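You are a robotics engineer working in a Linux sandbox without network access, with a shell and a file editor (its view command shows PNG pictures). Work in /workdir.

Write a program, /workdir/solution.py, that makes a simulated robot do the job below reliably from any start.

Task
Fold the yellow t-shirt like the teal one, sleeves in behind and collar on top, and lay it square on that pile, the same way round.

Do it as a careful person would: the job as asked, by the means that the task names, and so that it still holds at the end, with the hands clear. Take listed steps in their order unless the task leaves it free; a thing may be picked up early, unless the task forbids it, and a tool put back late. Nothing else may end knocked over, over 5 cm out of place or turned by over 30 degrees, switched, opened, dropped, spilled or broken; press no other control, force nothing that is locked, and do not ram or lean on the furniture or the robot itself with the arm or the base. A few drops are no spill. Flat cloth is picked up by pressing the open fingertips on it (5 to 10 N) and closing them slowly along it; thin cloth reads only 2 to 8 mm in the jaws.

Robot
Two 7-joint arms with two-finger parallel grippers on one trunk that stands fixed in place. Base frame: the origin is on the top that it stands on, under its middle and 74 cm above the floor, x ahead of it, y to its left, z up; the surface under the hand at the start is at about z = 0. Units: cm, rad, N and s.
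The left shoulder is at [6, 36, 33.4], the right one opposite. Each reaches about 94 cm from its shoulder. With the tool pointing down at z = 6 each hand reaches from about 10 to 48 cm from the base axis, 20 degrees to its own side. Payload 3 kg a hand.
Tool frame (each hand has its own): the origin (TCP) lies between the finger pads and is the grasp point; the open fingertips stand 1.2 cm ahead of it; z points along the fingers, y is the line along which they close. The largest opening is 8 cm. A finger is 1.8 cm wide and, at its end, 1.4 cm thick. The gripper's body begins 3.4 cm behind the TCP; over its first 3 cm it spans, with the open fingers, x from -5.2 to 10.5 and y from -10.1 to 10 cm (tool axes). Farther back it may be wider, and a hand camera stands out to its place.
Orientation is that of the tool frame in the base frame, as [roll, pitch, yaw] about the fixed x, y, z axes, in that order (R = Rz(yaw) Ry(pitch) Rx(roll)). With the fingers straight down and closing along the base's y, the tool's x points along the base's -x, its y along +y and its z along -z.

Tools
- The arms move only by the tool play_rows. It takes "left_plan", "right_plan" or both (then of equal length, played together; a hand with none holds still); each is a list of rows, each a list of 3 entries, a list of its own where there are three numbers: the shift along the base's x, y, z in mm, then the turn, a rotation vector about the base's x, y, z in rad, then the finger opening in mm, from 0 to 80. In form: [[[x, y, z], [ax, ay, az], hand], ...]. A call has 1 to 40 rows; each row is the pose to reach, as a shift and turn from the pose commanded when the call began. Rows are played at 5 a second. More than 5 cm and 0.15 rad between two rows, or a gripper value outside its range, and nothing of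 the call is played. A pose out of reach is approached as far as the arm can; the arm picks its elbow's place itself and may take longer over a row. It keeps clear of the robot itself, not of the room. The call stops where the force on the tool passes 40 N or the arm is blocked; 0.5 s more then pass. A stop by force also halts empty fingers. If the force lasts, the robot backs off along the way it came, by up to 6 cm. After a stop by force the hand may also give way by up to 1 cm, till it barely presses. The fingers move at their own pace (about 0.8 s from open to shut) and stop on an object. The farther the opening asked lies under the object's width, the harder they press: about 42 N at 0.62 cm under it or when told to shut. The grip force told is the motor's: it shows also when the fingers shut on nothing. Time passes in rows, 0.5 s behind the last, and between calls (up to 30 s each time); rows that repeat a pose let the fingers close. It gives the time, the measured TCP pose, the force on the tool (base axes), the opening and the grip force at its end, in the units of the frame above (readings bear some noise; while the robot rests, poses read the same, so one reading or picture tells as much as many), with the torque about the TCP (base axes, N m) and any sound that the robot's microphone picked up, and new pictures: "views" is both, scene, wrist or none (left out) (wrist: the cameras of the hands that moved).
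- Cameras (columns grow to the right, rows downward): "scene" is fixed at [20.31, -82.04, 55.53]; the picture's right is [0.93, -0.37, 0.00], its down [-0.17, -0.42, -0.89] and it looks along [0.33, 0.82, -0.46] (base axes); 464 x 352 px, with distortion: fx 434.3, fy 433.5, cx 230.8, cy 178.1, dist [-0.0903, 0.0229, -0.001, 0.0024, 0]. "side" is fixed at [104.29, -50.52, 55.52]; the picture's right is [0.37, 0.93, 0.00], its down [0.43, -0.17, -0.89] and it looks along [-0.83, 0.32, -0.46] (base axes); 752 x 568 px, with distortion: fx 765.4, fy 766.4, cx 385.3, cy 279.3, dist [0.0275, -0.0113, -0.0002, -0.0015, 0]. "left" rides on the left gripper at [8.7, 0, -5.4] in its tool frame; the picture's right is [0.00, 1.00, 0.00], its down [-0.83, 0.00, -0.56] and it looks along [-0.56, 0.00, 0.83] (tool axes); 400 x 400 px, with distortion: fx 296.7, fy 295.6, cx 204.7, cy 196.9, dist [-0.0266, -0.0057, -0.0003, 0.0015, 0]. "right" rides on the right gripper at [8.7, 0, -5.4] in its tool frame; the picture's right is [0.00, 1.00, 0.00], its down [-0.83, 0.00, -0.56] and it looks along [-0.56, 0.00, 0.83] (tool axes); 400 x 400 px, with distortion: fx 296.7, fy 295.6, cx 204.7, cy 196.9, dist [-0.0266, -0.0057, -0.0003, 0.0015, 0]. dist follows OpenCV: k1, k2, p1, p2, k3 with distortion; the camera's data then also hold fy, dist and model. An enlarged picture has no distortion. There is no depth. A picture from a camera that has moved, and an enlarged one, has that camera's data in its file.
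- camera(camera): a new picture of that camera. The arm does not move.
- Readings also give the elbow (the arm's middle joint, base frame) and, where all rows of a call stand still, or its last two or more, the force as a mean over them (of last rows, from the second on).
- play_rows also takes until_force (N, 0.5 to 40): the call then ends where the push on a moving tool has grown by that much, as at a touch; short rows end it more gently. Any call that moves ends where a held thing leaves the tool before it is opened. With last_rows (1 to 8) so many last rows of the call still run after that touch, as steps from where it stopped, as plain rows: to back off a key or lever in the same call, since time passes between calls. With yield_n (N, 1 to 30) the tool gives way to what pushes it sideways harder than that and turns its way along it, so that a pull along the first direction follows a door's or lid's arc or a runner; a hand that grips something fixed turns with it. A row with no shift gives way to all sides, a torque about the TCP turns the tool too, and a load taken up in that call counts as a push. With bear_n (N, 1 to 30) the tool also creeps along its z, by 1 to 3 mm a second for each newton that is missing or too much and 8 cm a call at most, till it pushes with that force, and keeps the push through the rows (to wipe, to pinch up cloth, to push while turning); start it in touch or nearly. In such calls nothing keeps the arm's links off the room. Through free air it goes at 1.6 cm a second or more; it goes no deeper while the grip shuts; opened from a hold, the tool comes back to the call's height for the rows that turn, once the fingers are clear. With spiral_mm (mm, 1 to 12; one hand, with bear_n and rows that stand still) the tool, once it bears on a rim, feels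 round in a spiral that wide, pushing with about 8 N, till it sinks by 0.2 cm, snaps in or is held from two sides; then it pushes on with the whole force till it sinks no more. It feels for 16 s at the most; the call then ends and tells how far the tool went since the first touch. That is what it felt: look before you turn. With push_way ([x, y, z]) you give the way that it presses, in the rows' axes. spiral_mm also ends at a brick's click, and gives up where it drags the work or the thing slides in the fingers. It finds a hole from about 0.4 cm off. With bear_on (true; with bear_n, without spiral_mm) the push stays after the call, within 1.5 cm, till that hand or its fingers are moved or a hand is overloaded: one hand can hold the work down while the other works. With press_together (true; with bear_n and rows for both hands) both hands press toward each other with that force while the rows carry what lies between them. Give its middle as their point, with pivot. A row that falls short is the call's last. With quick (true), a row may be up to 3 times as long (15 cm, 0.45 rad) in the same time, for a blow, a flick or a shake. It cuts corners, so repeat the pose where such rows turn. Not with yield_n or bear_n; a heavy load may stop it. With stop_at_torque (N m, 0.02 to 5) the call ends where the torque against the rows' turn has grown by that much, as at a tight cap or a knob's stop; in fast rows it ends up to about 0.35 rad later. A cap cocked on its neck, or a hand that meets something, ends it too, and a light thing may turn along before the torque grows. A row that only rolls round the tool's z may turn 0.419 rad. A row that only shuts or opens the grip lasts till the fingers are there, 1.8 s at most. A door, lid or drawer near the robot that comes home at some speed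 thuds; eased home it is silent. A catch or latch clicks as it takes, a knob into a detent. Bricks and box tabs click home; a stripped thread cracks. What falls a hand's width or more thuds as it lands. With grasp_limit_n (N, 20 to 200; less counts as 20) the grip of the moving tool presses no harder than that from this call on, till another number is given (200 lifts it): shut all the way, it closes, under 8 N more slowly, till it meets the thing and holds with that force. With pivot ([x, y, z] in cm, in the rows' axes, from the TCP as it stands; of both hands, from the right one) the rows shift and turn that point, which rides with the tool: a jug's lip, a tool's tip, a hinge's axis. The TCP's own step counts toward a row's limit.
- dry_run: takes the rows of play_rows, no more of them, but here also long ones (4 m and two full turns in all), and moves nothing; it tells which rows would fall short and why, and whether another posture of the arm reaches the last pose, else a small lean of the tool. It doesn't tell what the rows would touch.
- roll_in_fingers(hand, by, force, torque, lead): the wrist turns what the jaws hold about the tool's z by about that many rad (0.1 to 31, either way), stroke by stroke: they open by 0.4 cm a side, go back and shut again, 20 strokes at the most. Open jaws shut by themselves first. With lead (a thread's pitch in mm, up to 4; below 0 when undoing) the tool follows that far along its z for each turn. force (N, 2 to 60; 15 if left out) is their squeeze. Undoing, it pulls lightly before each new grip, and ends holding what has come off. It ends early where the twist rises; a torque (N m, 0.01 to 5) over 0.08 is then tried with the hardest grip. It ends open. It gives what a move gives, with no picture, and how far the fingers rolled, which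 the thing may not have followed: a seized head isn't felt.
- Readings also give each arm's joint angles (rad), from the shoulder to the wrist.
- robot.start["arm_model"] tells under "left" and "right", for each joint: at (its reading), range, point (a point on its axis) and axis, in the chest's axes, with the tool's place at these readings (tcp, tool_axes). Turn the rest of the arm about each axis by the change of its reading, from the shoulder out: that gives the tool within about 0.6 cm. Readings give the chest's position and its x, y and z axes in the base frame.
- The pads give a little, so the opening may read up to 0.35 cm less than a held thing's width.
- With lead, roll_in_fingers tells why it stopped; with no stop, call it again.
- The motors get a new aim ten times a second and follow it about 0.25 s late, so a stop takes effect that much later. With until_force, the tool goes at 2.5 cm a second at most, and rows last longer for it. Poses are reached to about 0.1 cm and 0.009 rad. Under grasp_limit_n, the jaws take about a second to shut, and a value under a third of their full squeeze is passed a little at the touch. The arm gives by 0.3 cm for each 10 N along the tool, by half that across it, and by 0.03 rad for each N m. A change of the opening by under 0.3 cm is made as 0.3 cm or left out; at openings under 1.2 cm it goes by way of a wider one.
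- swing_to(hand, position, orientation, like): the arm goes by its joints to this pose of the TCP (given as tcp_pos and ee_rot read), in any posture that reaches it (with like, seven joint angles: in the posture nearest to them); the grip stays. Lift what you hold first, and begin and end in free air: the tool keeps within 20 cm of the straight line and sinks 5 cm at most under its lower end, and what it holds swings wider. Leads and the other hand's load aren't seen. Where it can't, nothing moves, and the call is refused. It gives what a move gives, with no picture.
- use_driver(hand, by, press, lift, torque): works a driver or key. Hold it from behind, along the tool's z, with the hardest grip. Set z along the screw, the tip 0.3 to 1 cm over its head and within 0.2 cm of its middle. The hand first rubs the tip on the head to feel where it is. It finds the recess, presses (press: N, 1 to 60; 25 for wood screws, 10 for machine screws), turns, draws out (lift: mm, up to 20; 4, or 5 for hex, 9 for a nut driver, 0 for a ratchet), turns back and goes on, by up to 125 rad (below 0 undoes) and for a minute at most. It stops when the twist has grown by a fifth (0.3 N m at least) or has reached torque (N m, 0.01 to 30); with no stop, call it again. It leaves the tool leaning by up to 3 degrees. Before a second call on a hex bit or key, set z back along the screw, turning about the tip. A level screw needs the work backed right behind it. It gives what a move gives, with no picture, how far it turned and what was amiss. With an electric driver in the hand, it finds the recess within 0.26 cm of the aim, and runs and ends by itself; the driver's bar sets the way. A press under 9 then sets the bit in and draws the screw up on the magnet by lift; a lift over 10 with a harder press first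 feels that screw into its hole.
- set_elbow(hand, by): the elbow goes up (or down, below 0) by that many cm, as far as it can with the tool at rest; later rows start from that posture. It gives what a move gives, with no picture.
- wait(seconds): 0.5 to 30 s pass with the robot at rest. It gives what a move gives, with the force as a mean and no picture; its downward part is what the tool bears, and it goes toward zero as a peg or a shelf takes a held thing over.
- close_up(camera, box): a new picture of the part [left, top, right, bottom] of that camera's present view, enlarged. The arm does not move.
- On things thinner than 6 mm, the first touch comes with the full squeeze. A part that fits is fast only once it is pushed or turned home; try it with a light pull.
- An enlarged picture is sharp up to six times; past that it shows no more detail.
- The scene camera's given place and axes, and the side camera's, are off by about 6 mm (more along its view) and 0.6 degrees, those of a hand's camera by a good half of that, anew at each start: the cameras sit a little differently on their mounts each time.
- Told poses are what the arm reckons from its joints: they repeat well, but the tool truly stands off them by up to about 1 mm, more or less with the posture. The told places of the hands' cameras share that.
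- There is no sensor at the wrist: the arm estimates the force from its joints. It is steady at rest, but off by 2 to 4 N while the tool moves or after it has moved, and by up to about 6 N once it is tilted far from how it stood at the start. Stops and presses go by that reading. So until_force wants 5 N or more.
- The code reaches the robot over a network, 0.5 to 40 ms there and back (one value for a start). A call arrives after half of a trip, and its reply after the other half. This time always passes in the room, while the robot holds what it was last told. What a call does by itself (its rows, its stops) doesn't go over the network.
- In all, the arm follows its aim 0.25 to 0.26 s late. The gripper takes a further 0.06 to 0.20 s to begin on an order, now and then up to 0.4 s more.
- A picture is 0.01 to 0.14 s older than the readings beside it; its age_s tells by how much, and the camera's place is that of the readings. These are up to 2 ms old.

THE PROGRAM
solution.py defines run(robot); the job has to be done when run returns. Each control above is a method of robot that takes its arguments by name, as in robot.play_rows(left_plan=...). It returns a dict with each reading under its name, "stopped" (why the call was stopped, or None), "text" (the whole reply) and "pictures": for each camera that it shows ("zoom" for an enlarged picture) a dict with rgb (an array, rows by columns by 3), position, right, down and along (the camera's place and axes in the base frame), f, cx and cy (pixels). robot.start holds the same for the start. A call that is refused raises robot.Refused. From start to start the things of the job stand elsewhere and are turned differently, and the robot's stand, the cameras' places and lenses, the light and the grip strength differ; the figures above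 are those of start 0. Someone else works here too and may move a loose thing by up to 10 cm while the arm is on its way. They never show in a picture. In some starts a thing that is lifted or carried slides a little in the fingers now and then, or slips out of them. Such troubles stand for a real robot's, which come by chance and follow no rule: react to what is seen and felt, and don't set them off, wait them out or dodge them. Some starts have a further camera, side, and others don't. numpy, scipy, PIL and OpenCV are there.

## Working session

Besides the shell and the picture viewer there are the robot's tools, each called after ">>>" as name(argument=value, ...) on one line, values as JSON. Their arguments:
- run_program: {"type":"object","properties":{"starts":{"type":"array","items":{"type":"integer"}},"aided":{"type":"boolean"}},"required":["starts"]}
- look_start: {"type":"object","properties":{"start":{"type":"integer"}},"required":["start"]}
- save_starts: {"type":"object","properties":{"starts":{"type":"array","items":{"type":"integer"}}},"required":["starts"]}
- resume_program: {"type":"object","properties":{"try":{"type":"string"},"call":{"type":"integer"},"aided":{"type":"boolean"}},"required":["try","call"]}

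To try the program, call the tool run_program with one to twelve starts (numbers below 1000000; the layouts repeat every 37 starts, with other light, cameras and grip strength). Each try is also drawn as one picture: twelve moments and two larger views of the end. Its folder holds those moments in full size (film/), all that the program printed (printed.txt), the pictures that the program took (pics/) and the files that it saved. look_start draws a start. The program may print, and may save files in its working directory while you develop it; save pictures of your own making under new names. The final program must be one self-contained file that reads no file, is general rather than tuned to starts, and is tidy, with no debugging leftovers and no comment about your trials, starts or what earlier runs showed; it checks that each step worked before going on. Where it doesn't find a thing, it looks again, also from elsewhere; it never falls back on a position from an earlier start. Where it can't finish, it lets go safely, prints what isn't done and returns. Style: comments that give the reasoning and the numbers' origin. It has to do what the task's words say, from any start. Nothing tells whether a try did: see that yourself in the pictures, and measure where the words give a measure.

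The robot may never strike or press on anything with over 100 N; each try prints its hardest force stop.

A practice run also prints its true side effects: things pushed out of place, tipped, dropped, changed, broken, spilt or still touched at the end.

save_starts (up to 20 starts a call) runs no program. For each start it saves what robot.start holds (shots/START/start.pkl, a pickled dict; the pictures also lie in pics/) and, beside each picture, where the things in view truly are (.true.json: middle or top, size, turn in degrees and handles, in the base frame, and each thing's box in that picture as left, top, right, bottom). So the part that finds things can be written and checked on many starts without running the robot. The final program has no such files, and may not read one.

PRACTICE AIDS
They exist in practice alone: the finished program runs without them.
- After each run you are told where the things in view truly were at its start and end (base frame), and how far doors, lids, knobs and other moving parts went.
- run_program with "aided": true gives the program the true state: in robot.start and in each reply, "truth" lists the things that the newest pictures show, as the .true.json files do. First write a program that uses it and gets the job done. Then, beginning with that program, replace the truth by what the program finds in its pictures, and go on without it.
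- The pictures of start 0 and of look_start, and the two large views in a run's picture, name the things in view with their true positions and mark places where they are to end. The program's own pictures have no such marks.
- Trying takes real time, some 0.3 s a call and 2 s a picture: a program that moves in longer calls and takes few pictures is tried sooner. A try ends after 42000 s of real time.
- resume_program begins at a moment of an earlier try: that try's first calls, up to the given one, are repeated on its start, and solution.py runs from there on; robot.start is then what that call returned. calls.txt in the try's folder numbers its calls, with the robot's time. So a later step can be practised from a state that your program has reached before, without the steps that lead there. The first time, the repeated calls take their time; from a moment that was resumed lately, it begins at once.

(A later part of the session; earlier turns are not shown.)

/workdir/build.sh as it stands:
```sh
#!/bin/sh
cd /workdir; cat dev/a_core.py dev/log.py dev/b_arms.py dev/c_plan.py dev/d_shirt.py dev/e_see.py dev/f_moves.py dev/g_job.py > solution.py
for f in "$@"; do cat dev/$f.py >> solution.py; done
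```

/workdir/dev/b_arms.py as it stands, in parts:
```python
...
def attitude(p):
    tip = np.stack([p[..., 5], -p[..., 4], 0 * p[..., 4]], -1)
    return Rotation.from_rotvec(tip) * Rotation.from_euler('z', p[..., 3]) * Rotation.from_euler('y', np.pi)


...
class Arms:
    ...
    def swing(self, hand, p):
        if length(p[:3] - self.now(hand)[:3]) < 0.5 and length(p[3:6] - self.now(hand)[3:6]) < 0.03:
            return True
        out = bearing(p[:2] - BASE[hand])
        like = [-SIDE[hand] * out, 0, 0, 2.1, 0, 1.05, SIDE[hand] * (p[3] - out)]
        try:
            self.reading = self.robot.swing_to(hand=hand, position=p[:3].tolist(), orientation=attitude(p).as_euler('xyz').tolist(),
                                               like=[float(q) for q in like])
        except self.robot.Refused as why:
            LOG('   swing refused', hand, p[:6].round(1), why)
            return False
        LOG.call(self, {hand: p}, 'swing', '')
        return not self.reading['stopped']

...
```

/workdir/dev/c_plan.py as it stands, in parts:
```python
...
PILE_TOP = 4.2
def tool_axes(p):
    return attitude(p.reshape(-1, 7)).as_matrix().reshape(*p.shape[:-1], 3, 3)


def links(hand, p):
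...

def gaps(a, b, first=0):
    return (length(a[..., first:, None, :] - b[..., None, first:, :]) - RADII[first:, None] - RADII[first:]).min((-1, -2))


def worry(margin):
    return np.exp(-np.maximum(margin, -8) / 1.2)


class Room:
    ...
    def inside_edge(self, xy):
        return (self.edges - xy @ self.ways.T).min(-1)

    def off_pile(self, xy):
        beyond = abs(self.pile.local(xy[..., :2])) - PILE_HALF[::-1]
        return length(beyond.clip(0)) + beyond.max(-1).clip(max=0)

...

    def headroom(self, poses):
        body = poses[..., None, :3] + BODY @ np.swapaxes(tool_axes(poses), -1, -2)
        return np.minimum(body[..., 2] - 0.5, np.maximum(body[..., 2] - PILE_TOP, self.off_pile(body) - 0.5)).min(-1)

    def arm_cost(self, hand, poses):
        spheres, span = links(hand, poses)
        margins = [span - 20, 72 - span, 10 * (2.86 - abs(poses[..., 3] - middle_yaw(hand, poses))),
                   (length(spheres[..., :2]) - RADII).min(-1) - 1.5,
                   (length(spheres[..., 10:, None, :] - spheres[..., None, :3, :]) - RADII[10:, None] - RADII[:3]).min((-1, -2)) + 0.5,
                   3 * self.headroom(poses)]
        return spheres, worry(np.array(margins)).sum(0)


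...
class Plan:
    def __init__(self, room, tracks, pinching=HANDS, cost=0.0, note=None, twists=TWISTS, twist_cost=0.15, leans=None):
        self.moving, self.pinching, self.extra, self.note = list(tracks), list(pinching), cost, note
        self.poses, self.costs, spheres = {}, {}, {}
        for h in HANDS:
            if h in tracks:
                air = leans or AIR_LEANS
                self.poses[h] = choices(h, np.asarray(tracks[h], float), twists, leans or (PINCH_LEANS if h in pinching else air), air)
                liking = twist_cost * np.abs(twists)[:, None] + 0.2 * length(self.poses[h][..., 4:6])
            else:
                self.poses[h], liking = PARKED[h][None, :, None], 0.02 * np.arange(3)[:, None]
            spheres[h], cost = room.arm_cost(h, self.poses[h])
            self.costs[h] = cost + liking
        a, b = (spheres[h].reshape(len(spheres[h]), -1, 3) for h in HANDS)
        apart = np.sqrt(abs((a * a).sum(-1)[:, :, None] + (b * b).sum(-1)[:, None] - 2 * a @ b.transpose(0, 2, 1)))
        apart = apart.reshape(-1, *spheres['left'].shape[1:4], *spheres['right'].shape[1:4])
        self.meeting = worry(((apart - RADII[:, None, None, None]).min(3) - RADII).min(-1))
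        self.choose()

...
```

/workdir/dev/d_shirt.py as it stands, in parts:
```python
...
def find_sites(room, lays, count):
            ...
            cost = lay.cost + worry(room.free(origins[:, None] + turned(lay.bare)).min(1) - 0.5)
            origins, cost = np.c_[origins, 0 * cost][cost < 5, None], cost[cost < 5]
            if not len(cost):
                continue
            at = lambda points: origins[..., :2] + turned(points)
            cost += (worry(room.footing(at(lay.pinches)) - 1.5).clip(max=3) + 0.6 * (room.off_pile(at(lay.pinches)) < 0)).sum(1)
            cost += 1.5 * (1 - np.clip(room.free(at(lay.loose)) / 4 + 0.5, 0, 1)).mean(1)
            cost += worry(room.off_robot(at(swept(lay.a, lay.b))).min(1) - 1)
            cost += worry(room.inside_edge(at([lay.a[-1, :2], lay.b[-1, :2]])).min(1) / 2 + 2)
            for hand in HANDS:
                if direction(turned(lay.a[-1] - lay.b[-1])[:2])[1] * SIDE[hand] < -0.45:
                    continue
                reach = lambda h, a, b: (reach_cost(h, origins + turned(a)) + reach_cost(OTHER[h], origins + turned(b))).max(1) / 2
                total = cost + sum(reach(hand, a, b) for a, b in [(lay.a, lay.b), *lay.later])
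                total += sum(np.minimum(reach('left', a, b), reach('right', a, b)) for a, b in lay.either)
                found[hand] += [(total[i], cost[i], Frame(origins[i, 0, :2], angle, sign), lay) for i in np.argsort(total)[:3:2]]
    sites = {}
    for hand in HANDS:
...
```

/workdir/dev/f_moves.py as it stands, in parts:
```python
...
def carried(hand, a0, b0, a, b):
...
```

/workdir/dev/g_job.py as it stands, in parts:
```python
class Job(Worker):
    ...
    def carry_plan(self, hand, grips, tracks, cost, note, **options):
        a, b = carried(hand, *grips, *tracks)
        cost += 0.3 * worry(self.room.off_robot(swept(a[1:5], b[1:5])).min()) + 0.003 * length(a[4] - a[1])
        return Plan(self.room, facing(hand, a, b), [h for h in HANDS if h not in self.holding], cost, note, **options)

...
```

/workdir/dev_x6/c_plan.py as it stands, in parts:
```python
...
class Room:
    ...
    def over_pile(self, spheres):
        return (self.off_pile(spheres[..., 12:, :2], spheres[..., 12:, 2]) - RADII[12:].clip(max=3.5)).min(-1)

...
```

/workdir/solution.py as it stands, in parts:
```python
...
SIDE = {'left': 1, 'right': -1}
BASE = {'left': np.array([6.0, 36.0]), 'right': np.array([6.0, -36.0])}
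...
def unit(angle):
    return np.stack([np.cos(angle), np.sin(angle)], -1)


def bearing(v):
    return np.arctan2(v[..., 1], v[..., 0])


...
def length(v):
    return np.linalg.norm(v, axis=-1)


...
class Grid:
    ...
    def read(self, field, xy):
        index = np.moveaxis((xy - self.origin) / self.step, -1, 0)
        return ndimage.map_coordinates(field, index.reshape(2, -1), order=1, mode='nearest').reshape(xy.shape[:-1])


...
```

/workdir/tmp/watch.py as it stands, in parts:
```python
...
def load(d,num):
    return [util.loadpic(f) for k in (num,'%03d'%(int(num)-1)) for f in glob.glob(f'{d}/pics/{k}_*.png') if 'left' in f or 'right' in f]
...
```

```bash
cd /workdir && for s in 2 13 34 1 16; do echo "== $s"; awk '/strip collar/{n++} n==1' runs/015_start$s/log.txt | grep -v "TRUTH\|TEAL\|PICS" | cut -c1-230 | head -22; done; echo; grep -n -B8 -A3 "fell short" runs/015_start6/log.txt | cut -c1-330 | head -40; tail -1 runs/015_start{1,2,13,6,0}/log.txt | cut -c1-200; for s in 1 2 5 6 8 10 13 16 23 34 0 3; do grep "^m[0-9]" runs/015_start$s/log.txt | tail -1 | cut -c1-40; done
```

```text
== 2
strip collar 0.12 [0.06, 0.13] 0.0 edges [[9.4, 9.4, 9.4, 9.4, 9.5, 9.4, 9.5, 9.4, 9.4, 9.4, 9.4, 9.4], [9.4, 9.5, 9.4, 9.4, 9.4, 9.4, 9.5, 9.4, 9.4, 9.5, 9.5, 9.4]] bottom [-42.95, -42.94]
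m41 t=126.0 real=1567 rows=swing l:[45.9, -4.1, 17.9, -2.6, -0.2, -0.1] F[0.1, 0.4, 0.5] w7.99 e0  
m42 t=128.0 real=1572 rows=swing r:[20.4, -15.5, 17.7, 1.0, -0.2, -0.3] F[-0.2, 0.6, 1.3] w8.01 e14  
   dry right stop 4 of 6 [7.8, 10.1, 13.3, 1.0, -0.0, -0.5] ["the arm would meet the robot's body; short by 2.2 cm and 0.0 rad"]
   dry left stop 5 of 6 [18.7, 22.2, 4.2, -2.6, -0.4, 0.4] ["the arm would meet the robot's body; short by 2.2 cm and 0.0 rad"]
   dry right stop 0 of 6 [23.0, -17.1, 10.5, 1.0, 0.0, 0.0] ["the arm would meet the robot's body; short by 3.5 cm and 0.017 rad"]
   dry right stop 0 of 6 [23.0, -17.1, 10.5, 1.0, 0.0, 0.0] ["the arm would meet the robot's body; short by 3.5 cm and 0.017 rad"]
   clash ['left'] stop 1
   dry left stop 5 of 6 [18.7, 22.2, 4.2, -2.6, -0.4, 0.4] ["the arm would meet the robot's body; short by 2.2 cm and 0.0 rad"]
   swing refused left [13.2, -20.2, 18.0, 0.0, 0.2, 0.0] it found no way there; nothing moved
   swing refused right [41.9, -6.4, 18.5, 3.2, 0.0, 0.0] it found no way there; nothing moved
   swing refused left [13.2, -20.2, 18.0, 0.0, 0.2, 0.0] it found no way there; nothing moved
   swing refused right [41.9, -6.4, 18.5, 3.2, 0.0, 0.0] it found no way there; nothing moved
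m43 t=130.3 real=1587 rows=swing r:[36.6, -45.5, 42.0, 0.5, -0.0, 0.0] F[0.5, 1.0, 0.1] w8.01 e0  
   swing refused left [13.2, -20.2, 18.0, 0.0, 0.2, 0.0] it found no way there; nothing moved
   swing refused right [41.9, -6.4, 18.5, 3.2, 0.0, 0.0] it found no way there; nothing moved
m44 t=131.9 real=1592 rows=swing l:[42.0, -6.3, 18.5, -3.6, 0.0, 0.0] F[0.9, 0.4, -0.8] w7.99 e1  
   swing refused right [13.6, -18.0, 18.0, -0.5, 0.2, -0.1] it found no way there; nothing moved
   swing refused right [13.6, -18.0, 18.0, -0.5, 0.2, -0.1] it found no way there; nothing moved
m45 t=135.1 real=1599 rows=swing l:[36.6, 45.4, 42.0, -0.5, -0.0, -0.0] F[1.0, 0.3, -1.2] w7.99 e0  
   swing refused right [13.6, -18.0, 18.0, -0.5, 0.2, -0.1] it found no way there; nothing moved
m46 t=138.4 real=1608 rows=swing l:[42.0, -6.4, 18.5, -3.6, 0.0, 0.0] F[-0.2, 1.3, 0.1] w7.99 e2  
== 13
strip collar 0.09 [-0.05, 0.07] 0.0 edges [[9.4, 9.4, 9.8, 9.5, 9.4, 9.5, 9.5, 9.4, 9.5, 9.4, 9.5, 9.5], [9.4, 9.5, 9.4, 9.4, 9.4, 9.4, 9.4, 9.4, 9.5, 9.4, 9.4, 9.4]] bottom [-42.72, -42.77]
m50 t=138.0 real=1730 rows=swing l:[34.7, -0.0, 18.0, -3.2, -0.3, 0.0] F[0.5, -1.2, -2.8] w7.99 e0  
   swing refused right [6.0, 13.8, 18.5, -0.0, 0.0, 0.0] it found no way there; nothing moved
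   swing refused right [6.0, 13.8, 18.5, -0.0, 0.0, 0.0] it found no way there; nothing moved
m51 t=141.0 real=1737 rows=swing l:[36.6, 45.5, 42.0, -0.5, -0.0, -0.0] F[1.6, -2.6, -3.5] w7.99 e0  
   swing refused right [6.0, 13.8, 18.5, -0.0, 0.0, 0.0] it found no way there; nothing moved
m52 t=144.0 real=1747 rows=swing l:[34.6, -0.1, 17.9, -3.2, -0.2, 0.0] F[-0.8, -0.6, -2.1] w7.99 e0  
   swing refused right [6.2, 8.4, 17.7, 4.8, -0.0, 0.3] it found no way there; nothing moved
   swing refused right [6.2, 8.4, 17.7, 4.8, -0.0, 0.3] it found no way there; nothing moved
m53 t=147.1 real=1755 rows=swing l:[36.5, 45.4, 42.0, -0.5, -0.0, -0.0] F[0.7, -1.3, -2.2] w7.99 e0  
   swing refused right [6.2, 8.4, 17.7, 4.8, -0.0, 0.3] it found no way there; nothing moved
m54 t=150.1 real=1764 rows=swing l:[34.7, 0.0, 18.0, -3.2, -0.2, 0.0] F[-0.6, -0.7, -2.4] w7.99 e0  
   swing refused right [5.9, 18.4, 18.0, 4.8, 0.0, -0.2] it found no way there; nothing moved
   swing refused right [5.9, 18.4, 18.0, 4.8, 0.0, -0.2] it found no way there; nothing moved
m55 t=153.1 real=1772 rows=swing l:[36.6, 45.5, 42.0, -0.5, -0.0, 0.0] F[-0.2, -3.3, -0.6] w7.99 e0  
   swing refused right [5.9, 18.4, 18.0, 4.8, 0.0, -0.2] it found no way there; nothing moved
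m56 t=156.1 real=1781 rows=swing l:[34.5, -0.1, 17.9, -3.2, -0.2, 0.0] F[-0.1, -1.1, -2.1] w7.99 e0  
   swing refused right [6.0, 13.8, 18.5, 1.0, 0.0, 0.0] it found no way there; nothing moved
   swing refused right [6.0, 13.8, 18.5, 1.0, 0.0, 0.0] it found no way there; nothing moved
m57 t=159.1 real=1790 rows=swing l:[36.6, 45.5, 42.0, -0.5, 0.0, -0.0] F[-0.3, -1.0, -3.5] w7.99 e0  
   swing refused right [6.0, 13.8, 18.5, 1.0, 0.0, 0.0] it found no way there; nothing moved
m58 t=162.1 real=1800 rows=swing l:[34.6, -0.0, 18.0, -3.2, -0.2, 0.0] F[1.3, -1.7, -1.4] w7.99 e0  
== 34
strip collar 0.07 [0.24, -0.16] -0.02 edges [[9.4, 9.5, 9.4, 9.5, 9.4, 9.4, 9.4, 9.4, 9.5, 9.4, 9.5, 9.5], [9.4, 9.4, 9.3, 9.3, 9.5, 9.4, 9.4, 9.4, 9.4, 9.4, 9.4, 9.3]] bottom [-42.88, -42.68]
m43 t=122.6 real=1681 rows=swing l:[7.7, -19.8, 18.5, 0.2, 0.0, -0.0] F[0.8, -2.0, -0.7] w7.97 e0  
   swing refused right [39.6, -14.5, 18.0, 3.3, -0.2, -0.0] it found no way there; nothing moved
   swing refused right [39.6, -14.5, 18.0, 3.3, -0.2, -0.0] it found no way there; nothing moved
m44 t=126.7 real=1692 rows=swing l:[36.6, 45.5, 42.0, -0.5, 0.0, -0.0] F[1.3, -0.9, 0.5] w7.97 e0  
m45 t=130.1 real=1698 rows=swing r:[39.6, -14.4, 18.0, 3.3, -0.2, -0.0] F[0.1, -0.6, 1.2] w7.97 e0  
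   swing refused left [7.8, -19.8, 18.5, 0.2, 0.0, 0.0] it found no way there; nothing moved
   swing refused left [7.8, -19.8, 18.5, 0.2, 0.0, 0.0] it found no way there; nothing moved
   swing refused left [7.8, -19.8, 18.5, 0.2, 0.0, 0.0] it found no way there; nothing moved
m46 t=133.6 real=1706 rows=swing r:[36.5, -45.4, 42.0, 0.5, 0.0, -0.0] F[0.1, -0.4, -0.9] w7.97 e0  
   swing refused left [7.8, -19.8, 18.5, 0.2, 0.0, 0.0] it found no way there; nothing moved
m47 t=137.0 real=1713 rows=swing r:[39.5, -14.4, 18.0, 3.3, -0.2, -0.0] F[0.3, -2.0, 1.2] w7.97 e0  
   swing refused left [7.0, -15.2, 18.0, -1.4, 0.0, -0.2] it found no way there; nothing moved
   swing refused left [7.0, -15.2, 18.0, -1.4, 0.0, -0.2] it found no way there; nothing moved
m48 t=140.5 real=1722 rows=swing r:[36.5, -45.5, 42.0, 0.5, -0.0, 0.0] F[1.2, -0.3, -1.5] w7.97 e0  
   swing refused left [7.0, -15.2, 18.0, -1.4, 0.0, -0.2] it found no way there; nothing moved
m49 t=144.0 real=1730 rows=swing r:[39.6, -14.5, 17.9, 3.3, -0.2, -0.0] F[-0.1, -2.2, 0.4] w7.97 e0  
   swing refused left [7.2, -16.5, 18.2, -4.5, 0.0, -0.2] it found no way there; nothing moved
   swing refused left [7.2, -16.5, 18.2, -4.5, 0.0, -0.2] it found no way there; nothing moved
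m50 t=147.5 real=1740 rows=swing r:[36.5, -45.5, 42.0, 0.5, 0.0, 0.0] F[0.6, -0.6, -1.6] w7.97 e0  
   swing refused left [7.2, -16.5, 18.2, -4.5, 0.0, -0.2] it found no way there; nothing moved
m51 t=151.0 real=1750 rows=swing r:[39.6, -14.5, 17.9, 3.3, -0.2, -0.0] F[-0.2, -1.7, 0.0] w7.97 e0  
== 1
strip collar 0.09 [-0.01, 0.02] 0.0 edges [[9.3, 9.4, 9.3, 9.4, 9.4, 9.3, 9.4, 9.5, 9.4, 9.3, 9.4, 9.5], [9.3, 9.3, 9.4, 9.3, 9.4, 9.3, 9.4, 9.3, 9.4, 9.4, 9.3, 9.4]] bottom [-42.7, -42.9]
m52 t=153.8 real=1553 rows=swing l:[47.4, -2.2, 18.5, -2.4, -0.0, -0.0] F[-1.0, 2.1, 0.8] w7.99 e1  
m53 t=156.5 real=1559 rows=swing r:[26.1, -20.3, 18.5, 0.7, -0.0, 0.0] F[0.2, 0.0, -0.8] w7.99 e37  
   dry right stop 3 of 6 [21.7, -5.2, 16.4, 0.7, 0.0, 0.0] ["the arm would meet the robot's body; short by 2.3 cm and 0.0 rad"]
   dry right stop 4 of 6 [17.4, -0.5, 17.5, 0.7, 0.1, 0.2] ["the arm would meet the robot's body; short by 0.7 cm and 0.017 rad"]
   dry right stop 4 of 6 [17.4, -0.4, 17.5, 0.7, 0.1, 0.2] ["the arm would meet the robot's body; short by 1.3 cm and 0.052 rad"]
   dry right stop 4 of 6 [16.4, 0.7, 16.8, 0.7, 0.1, 0.3] ["the arm would meet the robot's body; short by 1.5 cm and 0.0 rad"]
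   dry right stop 3 of 6 [21.7, -5.2, 16.4, 0.7, 0.0, 0.0] ["the arm would meet the robot's body; short by 2.3 cm and 0.0 rad"]
   dry right stop 4 of 6 [17.9, -0.9, 17.7, 0.7, 0.1, 0.2] ["the arm would meet the robot's body; short by 0.7 cm and 0.052 rad"]
   dry right stop 3 of 6 [21.7, -5.2, 16.4, 1.2, 0.0, 0.0] ["the arm would meet the robot's body; short by 1.0 cm and 0.0 rad"]
   dry right stop 4 of 6 [18.3, -0.7, 17.7, 0.2, -0.3, -0.0] ["the arm would meet the robot's body; short by 1.7 cm and 0.035 rad"]
   dry right stop 4 of 6 [16.4, 0.7, 16.8, 1.2, 0.1, 0.3] ["the arm would meet the robot's body; short by 1.4 cm and 0.0 rad"]
   dry right stop 3 of 6 [21.7, -5.2, 16.4, 0.2, 0.0, 0.0] ["the arm would meet the robot's body; short by 3.3 cm and 0.0 rad"]
   dry right stop 4 of 6 [17.4, -0.5, 17.5, 1.2, 0.1, 0.2] ["the arm would meet the robot's body; short by 0.6 cm and 0.017 rad"]
   dry right stop 4 of 6 [17.4, -0.4, 17.5, 0.2, 0.1, 0.2] ["the arm would meet the robot's body; short by 1.3 cm and 0.052 rad"]
   dry right stop 4 of 6 [17.8, -0.2, 17.5, 0.2, -0.2, 0.0] ["the arm would meet the robot's body; short by 1.8 cm and 0.07 rad"]
   dry right stop 4 of 6 [17.9, -0.9, 17.7, 0.2, 0.1, 0.2] ["the arm would meet the robot's body; short by 0.7 cm and 0.052 rad"]
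   dry right stop 4 of 6 [17.4, -0.4, 17.5, 1.2, 0.1, 0.2] ["the arm would meet the robot's body; short by 1.1 cm and 0.052 rad"]
   dry right stop 4 of 6 [18.3, -0.7, 17.7, 0.2, -0.3, -0.0] ["the arm would meet the robot's body; short by 1.7 cm and 0.035 rad"]
   dry right stop 3 of 6 [21.7, -5.2, 16.4, 1.2, 0.0, 0.0] ["the arm would meet the robot's body; short by 1.0 cm and 0.0 rad"]
   dry right stop 3 of 6 [21.7, -5.2, 16.4, -0.3, 0.0, 0.0] ["the arm would meet the robot's body; short by 3.1 cm and 0.0 rad"]
   dry right stop 4 of 6 [16.4, 0.7, 16.8, 1.2, 0.1, 0.3] ["the arm would meet the robot's body; short by 1.4 cm and 0.0 rad"]
== 16
strip collar 0.07 [-0.13, -0.74] -0.0 edges [[9.3, 9.4, 9.5, 9.4, 9.4, 9.3, 9.4, 9.4, 9.4, 9.4, 9.5, 9.4], [9.4, 9.3, 9.4, 9.3, 9.4, 9.5, 9.5, 9.4, 9.4, 9.4, 9.5, 9.4]] bottom [-42.7, -42.86]
m42 t=127.4 real=1524 rows=swing l:[47.4, -2.1, 18.4, -2.4, -0.0, 0.0] F[-1.3, -1.2, 2.5] w7.99 e1  
m43 t=130.1 real=1531 rows=swing r:[26.0, -20.3, 18.5, 0.7, -0.0, -0.0] F[-0.3, 1.6, 0.4] w7.96 e38  
   dry right stop 3 of 6 [21.6, -5.2, 16.3, 0.7, 0.0, 0.0] ["the arm would meet the robot's body; short by 1.1 cm and 0.0 rad"]
   dry right stop 4 of 6 [17.4, -0.5, 17.4, 0.7, 0.1, 0.2] ["the arm would meet the robot's body; short by 0.6 cm and 0.017 rad"]
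   dry right stop 4 of 6 [17.4, -0.4, 17.4, 0.7, 0.1, 0.2] ["the arm would meet the robot's body; short by 1.1 cm and 0.052 rad"]
   dry right stop 3 of 6 [21.6, -5.2, 16.3, 0.7, 0.0, 0.0] ["the arm would meet the robot's body; short by 1.1 cm and 0.0 rad"]
   dry right stop 4 of 6 [16.4, 0.7, 16.7, 0.7, 0.1, 0.3] ["the arm would meet the robot's body; short by 1.4 cm and 0.0 rad"]
   dry right stop 4 of 6 [17.9, -1.0, 17.7, 0.7, 0.1, 0.2] ["the arm would meet the robot's body; short by 0.6 cm and 0.035 rad"]
   dry right stop 3 of 6 [21.6, -5.2, 16.3, 1.2, 0.0, 0.0] ["the arm would meet the robot's body; short by 2.3 cm and 0.0 rad"]
   dry right stop 4 of 6 [18.3, -0.7, 17.7, 0.2, -0.3, -0.0] ["the arm would meet the robot's body; short by 1.6 cm and 0.035 rad"]
   dry right stop 4 of 6 [16.4, 0.7, 16.7, 1.2, 0.1, 0.3] ["the arm would meet the robot's body; short by 1.4 cm and 0.0 rad"]
   dry right stop 3 of 6 [21.6, -5.2, 16.3, 0.2, 0.0, 0.0] ["the arm would meet the robot's body; short by 3.1 cm and 0.0 rad"]
   dry right stop 4 of 6 [17.4, -0.5, 17.4, 1.2, 0.1, 0.2] ["the arm would meet the robot's body; short by 0.6 cm and 0.017 rad"]
   dry right stop 4 of 6 [17.4, -0.4, 17.4, 0.2, 0.1, 0.2] ["the arm would meet the robot's body; short by 1.1 cm and 0.052 rad"]
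   dry right stop 4 of 6 [17.8, -0.2, 17.4, 0.2, -0.2, 0.0] ["the arm would meet the robot's body; short by 1.6 cm and 0.052 rad"]
   dry right stop 4 of 6 [17.9, -1.0, 17.7, 0.2, 0.1, 0.2] ["the arm would meet the robot's body; short by 0.7 cm and 0.052 rad"]
   dry right stop 4 of 6 [17.4, -0.4, 17.4, 1.2, 0.1, 0.2] ["the arm would meet the robot's body; short by 1.1 cm and 0.052 rad"]
   dry right stop 4 of 6 [18.3, -0.7, 17.7, 0.2, -0.3, -0.0] ["the arm would meet the robot's body; short by 1.6 cm and 0.035 rad"]
   dry right stop 3 of 6 [21.6, -5.2, 16.3, 1.2, 0.0, 0.0] ["the arm would meet the robot's body; short by 2.3 cm and 0.0 rad"]
   dry right stop 3 of 6 [21.6, -5.2, 16.3, -0.3, 0.0, 0.0] ["the arm would meet the robot's body; short by 3.4 cm and 0.0 rad"]
   dry right stop 4 of 6 [16.4, 0.7, 16.7, 1.2, 0.1, 0.3] ["the arm would meet the robot's body; short by 1.4 cm and 0.0 rad"]

105-m63 t=178.8 real=1880 rows=4 l:[34.9, 29.6, 8.7, -0.9, -0.1, -0.0] F[0.0, 0.5, -0.9] w0.0 ERR1.2 e14 r:[44.3, 17.2, 9.9, 2.3, 0.1, 0.2] F[-1.4, 1.3, 0.4] w0.0 e1  
106-     | left hand out of reach, approached as far as the arm can: row 4 (row 4: joint 6, 7 at its end (1 is at the shoulder); short by 1.3 cm and 0.052 rad)
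107-m64 t=179.5 real=1884 rows=1 l:[34.8, 29.6, 8.7, -0.9, -0.1, -0.0] F[1.4, 0.5, -2.5] w0.0 ERR1.8 e14 r:[43.7, 16.9, 10.9, 2.3, 0.2, 0.2] F[-0.5, 0.8, 0.0] w0.0 e1  
108-     | left hand out of reach, approached as far as the arm can: row 1 (row 1: joint 6, 7 at its end (1 is at the shoulder); short by 1.7 cm and 0.087 rad)
109-m65 t=180.2 real=1886 rows=1 l:[34.7, 29.6, 8.7, -0.9, -0.1, -0.0] F[1.5, -0.3, -1.1] w0.0 ERR1.8 e14 r:[43.6, 16.7, 11.4, 2.3, 0.2, 0.2] F[-0.4, 1.0, 0.2] w0.0 e1  
110-     | left hand out of reach, approached as far as the arm can: row 1 (row 1: joint 6, 7 at its end (1 is at the shoulder); short by 1.7 cm and 0.087 rad)
111-m66 t=181.0 real=1889 rows=1 l:[34.7, 29.6, 8.7, -0.9, -0.1, -0.0] F[1.6, -0.2, -1.0] w0.0 ERR1.8 e14 r:[43.5, 16.5, 11.7, 2.3, 0.2, 0.2] F[-0.1, 0.5, 0.1] w0.0 e1  
112-     | left hand out of reach, approached as far as the arm can: row 1 (row 1: joint 6, 7 at its end (1 is at the shoulder); short by 1.7 cm and 0.087 rad)
113:SETBACK an arm fell short
114-m67 t=182.3 real=1892 rows=2 l:[34.6, 29.6, 9.0, -0.9, -0.1, -0.0] F[-0.2, -0.8, -1.6] w3.2 ERR3.7 e15 r:[42.8, 15.6, 15.6, 2.3, 0.2, 0.2] F[0.0, 0.5, -0.4] w3.2 e1  
115-     | left hand out of reach, approached as far as the arm can: row 2 (row 2: joint 6, 7 at its end (1 is at the shoulder); short by 3.7 cm and 0.0 rad)
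116-m68 t=187.3 real=1905 rows=swing l:[23.6, 23.9, 49.2, -1.8, 0.0, 0.2] F[-0.5, 0.0, -1.8] w3.2 e0  
m73 t=211.6 real=1763 rows=swing l:[53.5
m143 t=392.4 real=2419 rows=swing r:[20.
m83 t=248.5 real=2394 rows=swing l:[60.1
m125 t=344.1 real=2737 rows=swing l:[61.
m63 t=192.4 real=1723 rows=swing l:[44.4
m107 t=308.6 real=2379 rows=4 l:[51.2, 3
m133 t=388.0 real=2530 rows=swing l:[34.
m63 t=184.7 real=1722 rows=swing l:[51.8
m70 t=216.2 real=1864 rows=swing l:[52.6
m115 t=379.1 real=2426 rows=swing r:[39.
m112 t=314.9 real=2528 rows=swing r:[37.
m110 t=297.9 real=2649 rows=4 l:[20.6, -tail: option used in invalid context -- 1
```

```bash
cd /workdir && ls runs/015_start6 && head -c 600 runs/015_start6/calls.txt; echo; sed -n 96,104p runs/015_start6/log.txt | cut -c1-260; echo; for s in 1 2 5 6 8 10 13 16 23 34 0 3; do grep "rows=swing" runs/015_start$s/log.txt | grep -E " e(1[0-9]|[2-9][0-9])" | cut -c1-110 | head -6; done
```

```text
calls.txt
film
film.png
log.txt
pics
printed.txt
solution.py
1 3.0 s swing_to
2 5.3 s swing_to
3 5.3 s camera
4 5.3 s camera
5 26.2 s swing_to
6 28.7 s swing_to
7 28.7 s dry_run
8 30.1 s play_rows
9 31.7 s play_rows
10 34.2 s play_rows
11 40.8 s play_rows
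12 43.7 s swing_to
13 46.6 s swing_to
14 46.7 s dry_run
15 48.1 s play_rows
16 49.7 s play_rows
17 51.4 s play_rows
18 54.8 s play_rows
19 56.7 s play_rows
20 60.2 s play_rows
21 62.0 s play_rows
22 64.8 s swing_to
23 67.4 s swing_to
24 71.9 s swing_to
25 74.2 s swing_to
26 74.3 s dry_run
27 75.2 s play_rows
28 76.8 s play_rows
29 78.3 s play_rows
30 84.0 s play_rows
31 87.2 s play_rows
32 90.0 s swing
LOOK strip PICS 080
area 785 red 0
strip collar 0.1 [0.12, -0.32] 0.0 edges [[9.3, 9.4, 9.3, 9.4, 9.3, 9.4, 9.3, 9.4, 9.4, 9.3, 9.4, 9.4], [9.4, 9.3, 9.4, 9.4, 9.4, 9.4, 9.3, 9.4, 9.3, 9.4, 9.3, 9.3]] bottom [-42.53, -42.78]
m58 t=169.5 real=1738 rows=swing l:[31.1, 40.5, 18.0, -0.9, 0.2, -0.2] F[0.7, 0.0, 0.0] w8.01 e21  
m59 t=172.3 real=1745 rows=swing r:[52.3, 16.2, 18.5, 2.3, 0.0, -0.0] F[-0.2, -0.3, 0.5] w8.01 e1  
plan cost 0.57 extra 0.0 tries 0 swings 1
m60 t=173.6 real=1750 rows=3 l:[36.5, 34.3, 10.2, -0.9, 0.2, -0.2] F[1.1, 0.4, 0.4] w3.42 e9 r:[48.2, 20.8, 10.6, 2.3, -0.0, -0.0] F[-0.5, 0.2, 0.1] w3.43 e1  
m61 t=175.2 real=1778 rows=5 l:[37.9, 32.8, 2.2, -0.9, 0.2, -0.2] F[0.5, -0.7, -0.1] w3.42 e11 r:[48.3, 20.8, 2.1, 2.3, -0.0, -0.0] F[-0.2, -0.1, 1.3] w3.43 e1  
m62 t=176.9 real=1832 rows=4 l:[37.9, 32.6, 1.4, -0.9, 0.2, -0.2] F[1.1, 0.1, 0.7] w0.0 ERR0.7 e12 r:[48.3, 20.8, 1.5, 2.3, 0.0, 0.0] F[-0.2, -0.2, 2.4] w0.0 e1 {'bear_n': 7, 'push_way': [0, 0, -1]} 

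m44 t=133.8 real=1502 rows=swing l:[35.6, 26.6, 18.5, -0.6, 0.0, 0.0] F[1.2, -0.3, -0.4] w7.99 e13  
m53 t=156.5 real=1559 rows=swing r:[26.1, -20.3, 18.5, 0.7, -0.0, 0.0] F[0.2, 0.0, -0.8] w7.99 e37  
m32 t=103.5 real=1508 rows=swing l:[34.2, 28.7, 17.9, -1.3, 0.1, -0.2] F[-0.9, 0.0, -0.9] w8.01 e14  
m42 t=128.0 real=1572 rows=swing r:[20.4, -15.5, 17.7, 1.0, -0.2, -0.3] F[-0.2, 0.6, 1.3] w8.01 e14  
m55 t=164.2 real=1668 rows=swing r:[20.4, -15.5, 17.7, 1.0, -0.2, -0.3] F[0.5, 1.3, 1.3] w8.01 e14  
m68 t=198.8 real=1766 rows=swing r:[20.4, -15.5, 17.7, 1.0, -0.2, -0.3] F[0.1, -0.3, 1.2] w8.01 e14  
m70 t=203.2 real=1797 rows=swing r:[20.4, -15.6, 17.7, 1.0, -0.2, -0.3] F[0.9, 1.0, 1.5] w8.01 e14  
m82 t=234.5 real=1887 rows=swing r:[20.4, -15.4, 17.7, 1.0, -0.2, -0.3] F[0.2, 1.2, 1.9] w8.01 e14  
m25 t=81.7 real=1497 rows=swing l:[15.4, 9.4, 17.5, -0.1, -0.3, 0.1] F[1.2, 1.1, -0.4] w7.95 e10  
m65 t=192.7 real=1974 rows=swing l:[35.8, 39.7, 18.0, -1.0, 0.1, -0.2] F[0.3, -1.0, 0.6] w8.01 e10  
m76 t=228.9 real=2255 rows=swing l:[27.8, 13.8, 18.5, -1.0, 0.0, -0.0] F[0.9, 0.5, 0.4] w8.01 e14  
m58 t=169.5 real=1738 rows=swing l:[31.1, 40.5, 18.0, -0.9, 0.2, -0.2] F[0.7, 0.0, 0.0] w8.01 e21  
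m70 t=193.3 real=1921 rows=swing l:[38.3, 32.8, 18.5, -1.7, 0.0, -0.0] F[0.2, 0.1, -0.8] w3.2 e12  
m107 t=290.4 real=2458 rows=swing l:[31.2, 40.5, 18.0, -0.9, 0.2, -0.2] F[1.2, -1.7, -1.5] w7.97 e20  
m118 t=324.3 real=2658 rows=swing l:[28.3, 13.9, 18.5, -0.9, -0.0, -0.0] F[-0.4, -0.5, -0.8] w7.97 e13  
m41 t=130.5 real=1561 rows=swing r:[22.6, -15.5, 17.7, 1.0, -0.2, -0.3] F[0.2, 1.6, -0.7] w7.99 e13  
m44 t=137.4 real=1583 rows=swing r:[24.7, -22.7, 17.8, -0.5, -0.3, 0.1] F[-0.2, -0.1, -0.2] w7.99 e22  
m62 t=189.7 real=1984 rows=swing l:[29.9, 19.4, 18.5, -2.0, -0.0, -0.0] F[0.3, -3.1, 0.7] w7.99 e16  
m100 t=290.9 real=2313 rows=swing l:[29.9, 19.5, 18.5, -2.0, -0.0, 0.0] F[1.3, -0.9, -0.3] w7.96 e17  
m3 t=22.3 real=91 rows=swing l:[36.7, 41.5, 18.5, -2.3, 0.0, -0.0] F[2.0, -1.5, -1.9] w7.99 e13  
m34 t=108.2 real=1473 rows=swing l:[35.6, 26.6, 18.4, -1.1, -0.0, -0.0] F[0.1, -3.1, 1.0] w7.97 e13  
m43 t=130.1 real=1531 rows=swing r:[26.0, -20.3, 18.5, 0.7, -0.0, -0.0] F[-0.3, 1.6, 0.4] w7.96 e38  
m41 t=139.2 real=1658 rows=swing l:[36.0, 32.7, 18.0, -1.1, 0.1, -0.2] F[-0.2, -0.6, 0.1] w8.0 e10  
m51 t=163.9 real=1718 rows=swing r:[27.8, -18.1, 18.5, 0.7, 0.0, 0.0] F[-0.1, 0.0, 0.1] w8.0 e18  
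m3 t=21.7 real=84 rows=swing l:[35.9, 42.8, 18.5, -2.8, -0.0, 0.0] F[-0.6, -0.2, 0.3] w8.0 e10  
m84 t=242.6 real=2173 rows=swing r:[34.8, -21.7, 18.5, 1.8, 0.0, -0.0] F[0.8, -1.1, 2.0] w7.98 e13  
```

```bash
cd /workdir && python - <<'E'
import re
p='dev/b_arms.py'; s=open(p).read()
s=s.replace("""        out = bearing(p[:2] - BASE[hand])
        like = [-SIDE[hand] * out, 0, 0, 2.1, 0, 1.05, SIDE[hand] * (p[3] - out)]
""","")
s=s.replace("""orientation=attitude(p).as_euler('xyz').tolist(),
                                               like=[float(q) for q in like])""","""orientation=attitude(p).as_euler('xyz').tolist(), like=posture(hand, p))""")
open(p,'w').write(s)
p='dev/c_plan.py'; s=open(p).read()
s=s.replace("""def gaps(""","""def posture(hand, p):
    shoulder, elbow, wrist = links(hand, p)[0][[2, 5, 9]]
    out = bearing(wrist - shoulder)
    upper, fore = (np.arctan2(link[:2] @ unit(out), link[2]) for link in (elbow - shoulder, wrist - elbow))
    joints = [-SIDE[hand] * out, upper - 0.255, 0, fore - upper + 0.467, 0, np.pi - 0.212 - fore - p[4:6] @ unit(out), SIDE[hand] * (p[3] - out)]
    return [float(q) for q in joints]


def gaps(""")
open(p,'w').write(s)
E
./build.sh x7 && cat > tmp/t40.py <<'E'
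import sys,os,pickle,glob
os.chdir('/workdir/tmp'); sys.path.insert(0,'/workdir')
from solution import *
st=pickle.load(open(sorted(glob.glob('/workdir/shots/*/start.pkl'))[0],'rb'))
am=st['arm_model']
print({k:(v if k!='joints' else None) for k,v in am['left'].items()} if isinstance(am['left'],dict) else am['left'])
E
python tmp/t40.py; python - <<'E'
import pickle,glob
st=pickle.load(open(sorted(glob.glob('/workdir/shots/*/start.pkl'))[0],'rb'))
print(st['arm_model'])
E
```

```text
{'at': [0.62832, 0.05306, 0.09983, 1.971, -0.00524, 1.11841, 0.73077], 'range': [[-2.86234, 2.86234], [-1.72788, 1.72788], [-2.86234, 2.86234], [0.10472, 3.03687], [-2.86234, 2.86234], [-0.57596, 3.12414], [-3.64774, 2.07694]], 'point': [[6.0, 36.0, 0.0], [6.0, 36.0, 0.0], [7.35, 35.02, 31.56], [13.5, 29.53, 31.12], [41.94, 4.12, 21.74], [41.94, 4.12, 21.74], [48.49, -1.75, 11.03]], 'axis': [[0.0, 0.0, -1.0], [0.5877, 0.8091, 0.0], [-0.0429, 0.0311, -0.9986], [0.6653, 0.7466, -0.0053], [-0.6697, 0.5999, 0.4376], [0.667, 0.745, -0.0005], [0.0007, 0.0001, 1.0]], 'slides': [False, False, False, False, False, False, False], 'tcp': [48.49, -1.75, 1.03], 'tool_axes': [[-1.0, -0.0005, 0.0007], [-0.0005, 1.0, -0.0001], [-0.0007, -0.0001, -1.0]]}
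{'left': {'at': [0.62832, 0.05306, 0.09983, 1.971, -0.00524, 1.11841, 0.73077], 'range': [[-2.86234, 2.86234], [-1.72788, 1.72788], [-2.86234, 2.86234], [0.10472, 3.03687], [-2.86234, 2.86234], [-0.57596, 3.12414], [-3.64774, 2.07694]], 'point': [[6.0, 36.0, 0.0], [6.0, 36.0, 0.0], [7.35, 35.02, 31.56], [13.5, 29.53, 31.12], [41.94, 4.12, 21.74], [41.94, 4.12, 21.74], [48.49, -1.75, 11.03]], 'axis': [[0.0, 0.0, -1.0], [0.5877, 0.8091, 0.0], [-0.0429, 0.0311, -0.9986], [0.6653, 0.7466, -0.0053], [-0.6697, 0.5999, 0.4376], [0.667, 0.745, -0.0005], [0.0007, 0.0001, 1.0]], 'slides': [False, False, False, False, False, False, False], 'tcp': [48.49, -1.75, 1.03], 'tool_axes': [[-1.0, -0.0005, 0.0007], [-0.0005, 1.0, -0.0001], [-0.0007, -0.0001, -1.0]]}, 'right': {'at': [-0.33283, -0.29479, 0.00733, 2.44241, 0.00209, 0.99606, -0.32882], 'range': [[-2.86234, 2.86234], [-1.72788, 1.72788], [-2.86234, 2.86234], [0.10472, 3.03687], [-2.86234, 2.86234], [-0.57596, 3.12414], [-3.64774, 2.07694]], 'point': [[6.0, -36.0, 0.0], [6.0, -36.0, 0.0], [-2.68, -33.0, 30.24], [4.8, -35.52, 32.64], [39.55, -47.29, 18.61], [39.55, -47.29, 18.61], [47.86, -50.12, 7.89]], 'axis': [[0.0, 0.0, 1.0], [0.3266, 0.9451, 0.0], [-0.2746, 0.0949, 0.9569], [0.3201, 0.9474, -0.0021], [0.7937, -0.2694, -0.5454], [0.3211, 0.947, -0.0004], [-0.0021, 0.0003, -1.0]], 'slides': [False, False, False, False, False, False, False], 'tcp': [47.84, -50.11, -2.11], 'tool_axes': [[-1.0, -0.0019, 0.0021], [-0.0019, 1.0, 0.0003], [-0.0021, 0.0003, -1.0]]}}
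```

```bash
cd /workdir && cat > tmp/t40.py <<'E'
import sys,os,pickle,glob
os.chdir('/workdir/tmp'); sys.path.insert(0,'/workdir')
from solution import *
st=pickle.load(open(sorted(glob.glob('/workdir/shots/*/start.pkl'))[0],'rb'))
def fk(h,q):
    m=st['arm_model'][h]; R=np.eye(3); t=np.zeros(3); pts=[]
    for a,p,d in zip(np.array(m['axis']),np.array(m['point']),np.array(q)-m['at']):
        pts.append(R@p+t+[0,0,33.4])
        r=Rotation.from_rotvec(a*d).as_matrix(); t=t+R@(p-r@p); R=R@r
    return R@m['tcp']+t+[0,0,33.4], R@np.array(m['tool_axes']).T, np.array(pts)
def ik(h,p):
    q0=np.array(posture(h,p)); M=attitude(p).as_matrix()
    def f(q):
        x,R,_=fk(h,q); return np.r_[x-p[:3],20*Rotation.from_matrix(R@M.T).as_rotvec(),20*q[2]]
    r=optimize.least_squares(f,q0); return q0,r.x,r.cost
for h,p in [('right',[26.1,-20.3,18.5,0.7,0,0]),('left',[31.1,40.5,18,-0.9,0.2,-0.2]),('right',[20.4,-15.5,17.7,1,-0.2,-0.3]),('left',[35.6,26.6,18.5,-.6,0,0]),('left',[34.6,29.6,8.7,-.9,-.1,0]),('left',[50,10,18,-1.5,0.3,0.3]),('right',[50,10,18,1.5,-0.3,0.3])]:
    p=np.r_[p,0]; q0,q,c=ik(h,p); print(h,p[:6],'\n  ',q0.round(2),'\n  ',q.round(2),round(c,3), 'elbow err',length(fk(h,q)[2][3]-links(h,p)[0][5]).round(1))
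E
python tmp/t40.py
```

```text
right [ 26.1 -20.3  18.5   0.7   0.    0. ] 
   [ 0.66 -0.73  0.    3.15  0.    0.73 -0.04] 
   [ 0.66 -0.73  0.    3.15 -0.    0.73 -0.04] 0.0 elbow err 0.0
left [31.1 40.5 18.  -0.9  0.2 -0.2] 
   [-0.37 -0.79  0.    3.25  0.    0.57 -1.27] 
   [-0.25 -0.8  -0.    3.24  0.44  0.6  -1.5 ] 0.0 elbow err 2.1
right [ 20.4 -15.5  17.7   1.   -0.2  -0.3] 
   [ 0.96 -0.44  0.    2.92  0.    1.02 -0.04] 
   [ 0.96 -0.44 -0.    2.92 -0.01  1.02 -0.03] 0.0 elbow err 0.0
left [35.6 26.6 18.5 -0.6  0.   0. ] 
   [ 0.31 -0.47  0.    2.98  0.    0.63 -0.29] 
   [ 0.31 -0.48 -0.    2.98 -0.    0.63 -0.29] 0.0 elbow err 0.0
left [34.6 29.6  8.7 -0.9 -0.1  0. ] 
   [ 0.2  -0.08  0.    2.99  0.    0.33 -0.7 ] 
   [ 0.22 -0.08 -0.    2.99  0.07  0.33 -0.74] 0.0 elbow err 0.1
left [50.  10.  18.  -1.5  0.3  0.3] 
   [ 0.7   0.13  0.    2.41  0.    0.56 -0.8 ] 
   [ 0.61  0.12 -0.    2.37 -0.69  0.7  -0.34] 0.0 elbow err 1.1
right [50.  10.  18.   1.5 -0.3  0.3] 
   [ 0.67  0.47  0.    1.86  0.    0.86 -0.83] 
   [ 0.72  0.47  0.    1.83  0.53  0.94 -1.13] 0.0 elbow err 1.0
```

```bash
cd /workdir && python - <<'E'
p='dev/c_plan.py'; s=open(p).read()
s=s.replace("margins = [span - 20, 72 - span,","margins = [span - 21, 72 - span,")
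s=s.replace("""            self.costs[h] = cost + liking
""","""            if h in pinching:
                above = self.poses[h][0].copy()
                above[..., :3] -= 12 * tool_axes(above)[..., 2]
                cost[0] = np.maximum(cost[0], room.arm_cost(h, above)[1])
            self.costs[h] = cost + liking
""")
s=s.replace("""            if h in pinching:
                above""","""            if h in tracks and h in pinching:
                above""")
s=s.replace("""    def headroom(""","""    def over_pile(self, track):
        lift = PILE_TOP * np.clip(2.5 - self.off_pile(track) / 2, 0, 1) * (track[:, 2] < 12)
        return track + np.outer(lift, [0, 0, 1])

    def headroom(""")
open(p,'w').write(s)
p='dev/d_shirt.py'; s=open(p).read()
s=s.replace("""            cost += worry(room.inside_edge(at([lay.a[-1, :2], lay.b[-1, :2]])).min(1) / 2 + 2)
""","""            ends = at(np.vstack([lay.a[-2:, :2], lay.b[-1:, :2]]))
            cost += worry(room.inside_edge(ends[:, 1:]).min(1) / 2 + 2) + worry(room.off_pile(ends[:, 1:]).min(1) - 3).clip(max=1.5)
""")
s=s.replace("ends = at(np.vstack([lay.a[-2:, :2], lay.b[-1:, :2]]))","ends = at([lay.a[-1, :2], lay.b[-1, :2]])").replace("ends[:, 1:]","ends")
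open(p,'w').write(s)
p='dev/g_job.py'; s=open(p).read()
s=s.replace("a, b = carried(hand, *grips, *tracks)","a, b = carried(hand, *grips, *map(self.room.over_pile, tracks))")
open(p,'w').write(s)
E
./build.sh x7 air; cat tmp/mock.py | head -70
```

```text
import sys,os,pickle,time,numpy as np,cv2
from scipy.spatial.transform import Rotation as R
sys.path.insert(0,'/workdir')
L=pickle.load(open('/workdir/tmp/layouts.pkl','rb')); L[25].update(ways=L[26]['ways'],edges=L[26]['edges'])
class Refused(Exception): pass
class Mock:
    Refused=Refused; mock=True
    def __init__(s,n,sol):
        s.sol=sol; d=pickle.load(open(f'/workdir/shots/{n%37}/start.pkl','rb')); s.l=L[n%37]; s.t=0
        s.e=s.l['edges'].copy()
        if n%37==21: s.e[2]=5
        elif s.l['pile'][1]<0: s.e[1]=120-s.e[3]
        else: s.e[2]=120-s.e[0]
        s.p={h:np.array(d[h+'_tcp_pos']) for h in('left','right')}; s.r={h:R.from_euler('xyz',d[h+'_ee_rot']) for h in s.p}; s.w={h:8.0 for h in s.p}
        s.poly=np.array(s.l['heap']['corners'])[:,:2]; s.start=d
    def pic(s,h):
        M=s.r[h].as_matrix(); c=dict(position=s.p[h]+M@[8.7,0,-5.4],right=M@[0,1,0],down=M@[-.829,0,-.56],along=M@[-.56,0,.829],f=296.7,cx=200,cy=200)
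        v,u=np.indices((400,400)); d=c['along']+((u-c['cx'])/c['f'])[...,None]*c['right']+((v-c['cy'])/c['f'])[...,None]*c['down']
        P=(c['position']+d*(-c['position'][2]/np.minimum(d[...,2:],-1e-3)))[...,:2]
        im=np.zeros((400,400,3),np.uint8); im[:]=(120,100,80); im[(P@s.l['ways'].T<s.e).all(-1)]=(90,120,95)
        def fill(poly,z,col):
            Q=(c['position']+d*((z-c['position'][2])/np.minimum(d[...,2:],-1e-3)))[...,:2]
            m=np.zeros((1600,1600),np.uint8); cv2.fillPoly(m,[np.int32(np.round((np.array(poly)+80)*10))],1)
            q=((Q+80)*10).astype(np.float32); im[cv2.remap(m,q[...,0],q[...,1],cv2.INTER_NEAREST)>0]=col
        fill(s.sol.Frame(s.l['pile'],s.l['collar'])(s.sol.PILE_OUTLINE),4,(40,120,125)); fill(s.poly,0.3,(190,160,50))
        return dict(c,rgb=im)
    def reply(s,cams=()):
        o=dict(time_s=s.t,stopped=None,text='',pictures={h:s.pic(h) for h in cams})
        for h in s.p: o.update({h+'_tcp_pos':s.p[h].round(2).tolist(),h+'_ee_rot':s.r[h].as_euler('xyz').tolist(),h+'_width':s.w[h],h+'_force':[0,0,0],h+'_elbow':[0,0,0]})
        return o
    def dry_run(s,**k):
        assert all(len(v)<=40 for v in k.values()); return dict(text='every row is in reach')
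    def camera(s,camera): return s.reply([camera])
    def wait(s,seconds): s.t+=seconds; return s.reply()
    def swing_to(s,hand,position,orientation,like): s.p[hand]=np.array(position); s.r[hand]=R.from_euler('xyz',orientation); s.t+=2; return s.reply()
    def play_rows(s,views=None,**k):
        hs=[h for h in s.p if h+'_plan' in k]
        for h in hs:
            rows=k[h+'_plan']; assert 1<=len(rows)<=40
            last=(np.zeros(3),R.identity())
            for a,b,g in rows:
                a=np.array(a)/10; b=R.from_rotvec(b); assert 0<=g<=80
                assert np.linalg.norm(a-last[0])<=5 and (b*last[1].inv()).magnitude()<=0.15,('row',a-last[0],(b*last[1].inv()).magnitude())
                last=(a,b)
            s.p[h]=s.p[h]+a; s.r[h]=b*s.r[h]; s.w[h]=max(g/10,0.4)
            if 'bear_n' in k: s.p[h][2]-=0.3
        s.t+=len(rows)*0.2+0.5+(2.5 if 'bear_n' in k else 0)
        return s.reply(hs if views in('wrist','both') else ())
def go(n):
    d=f'/workdir/tmp/mock/x_start{n}'; os.makedirs(d,exist_ok=True); os.chdir(d)
    if os.path.exists('log.txt'): os.remove('log.txt')
    sys.modules.pop('solution',None); import solution
    m=Mock(n,solution); t=time.time(); solution.run(m); print(n,'sim',round(m.t),'cpu',round(time.time()-t,1))
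if __name__=='__main__':
    for n in sys.argv[1:]: go(int(n))
```

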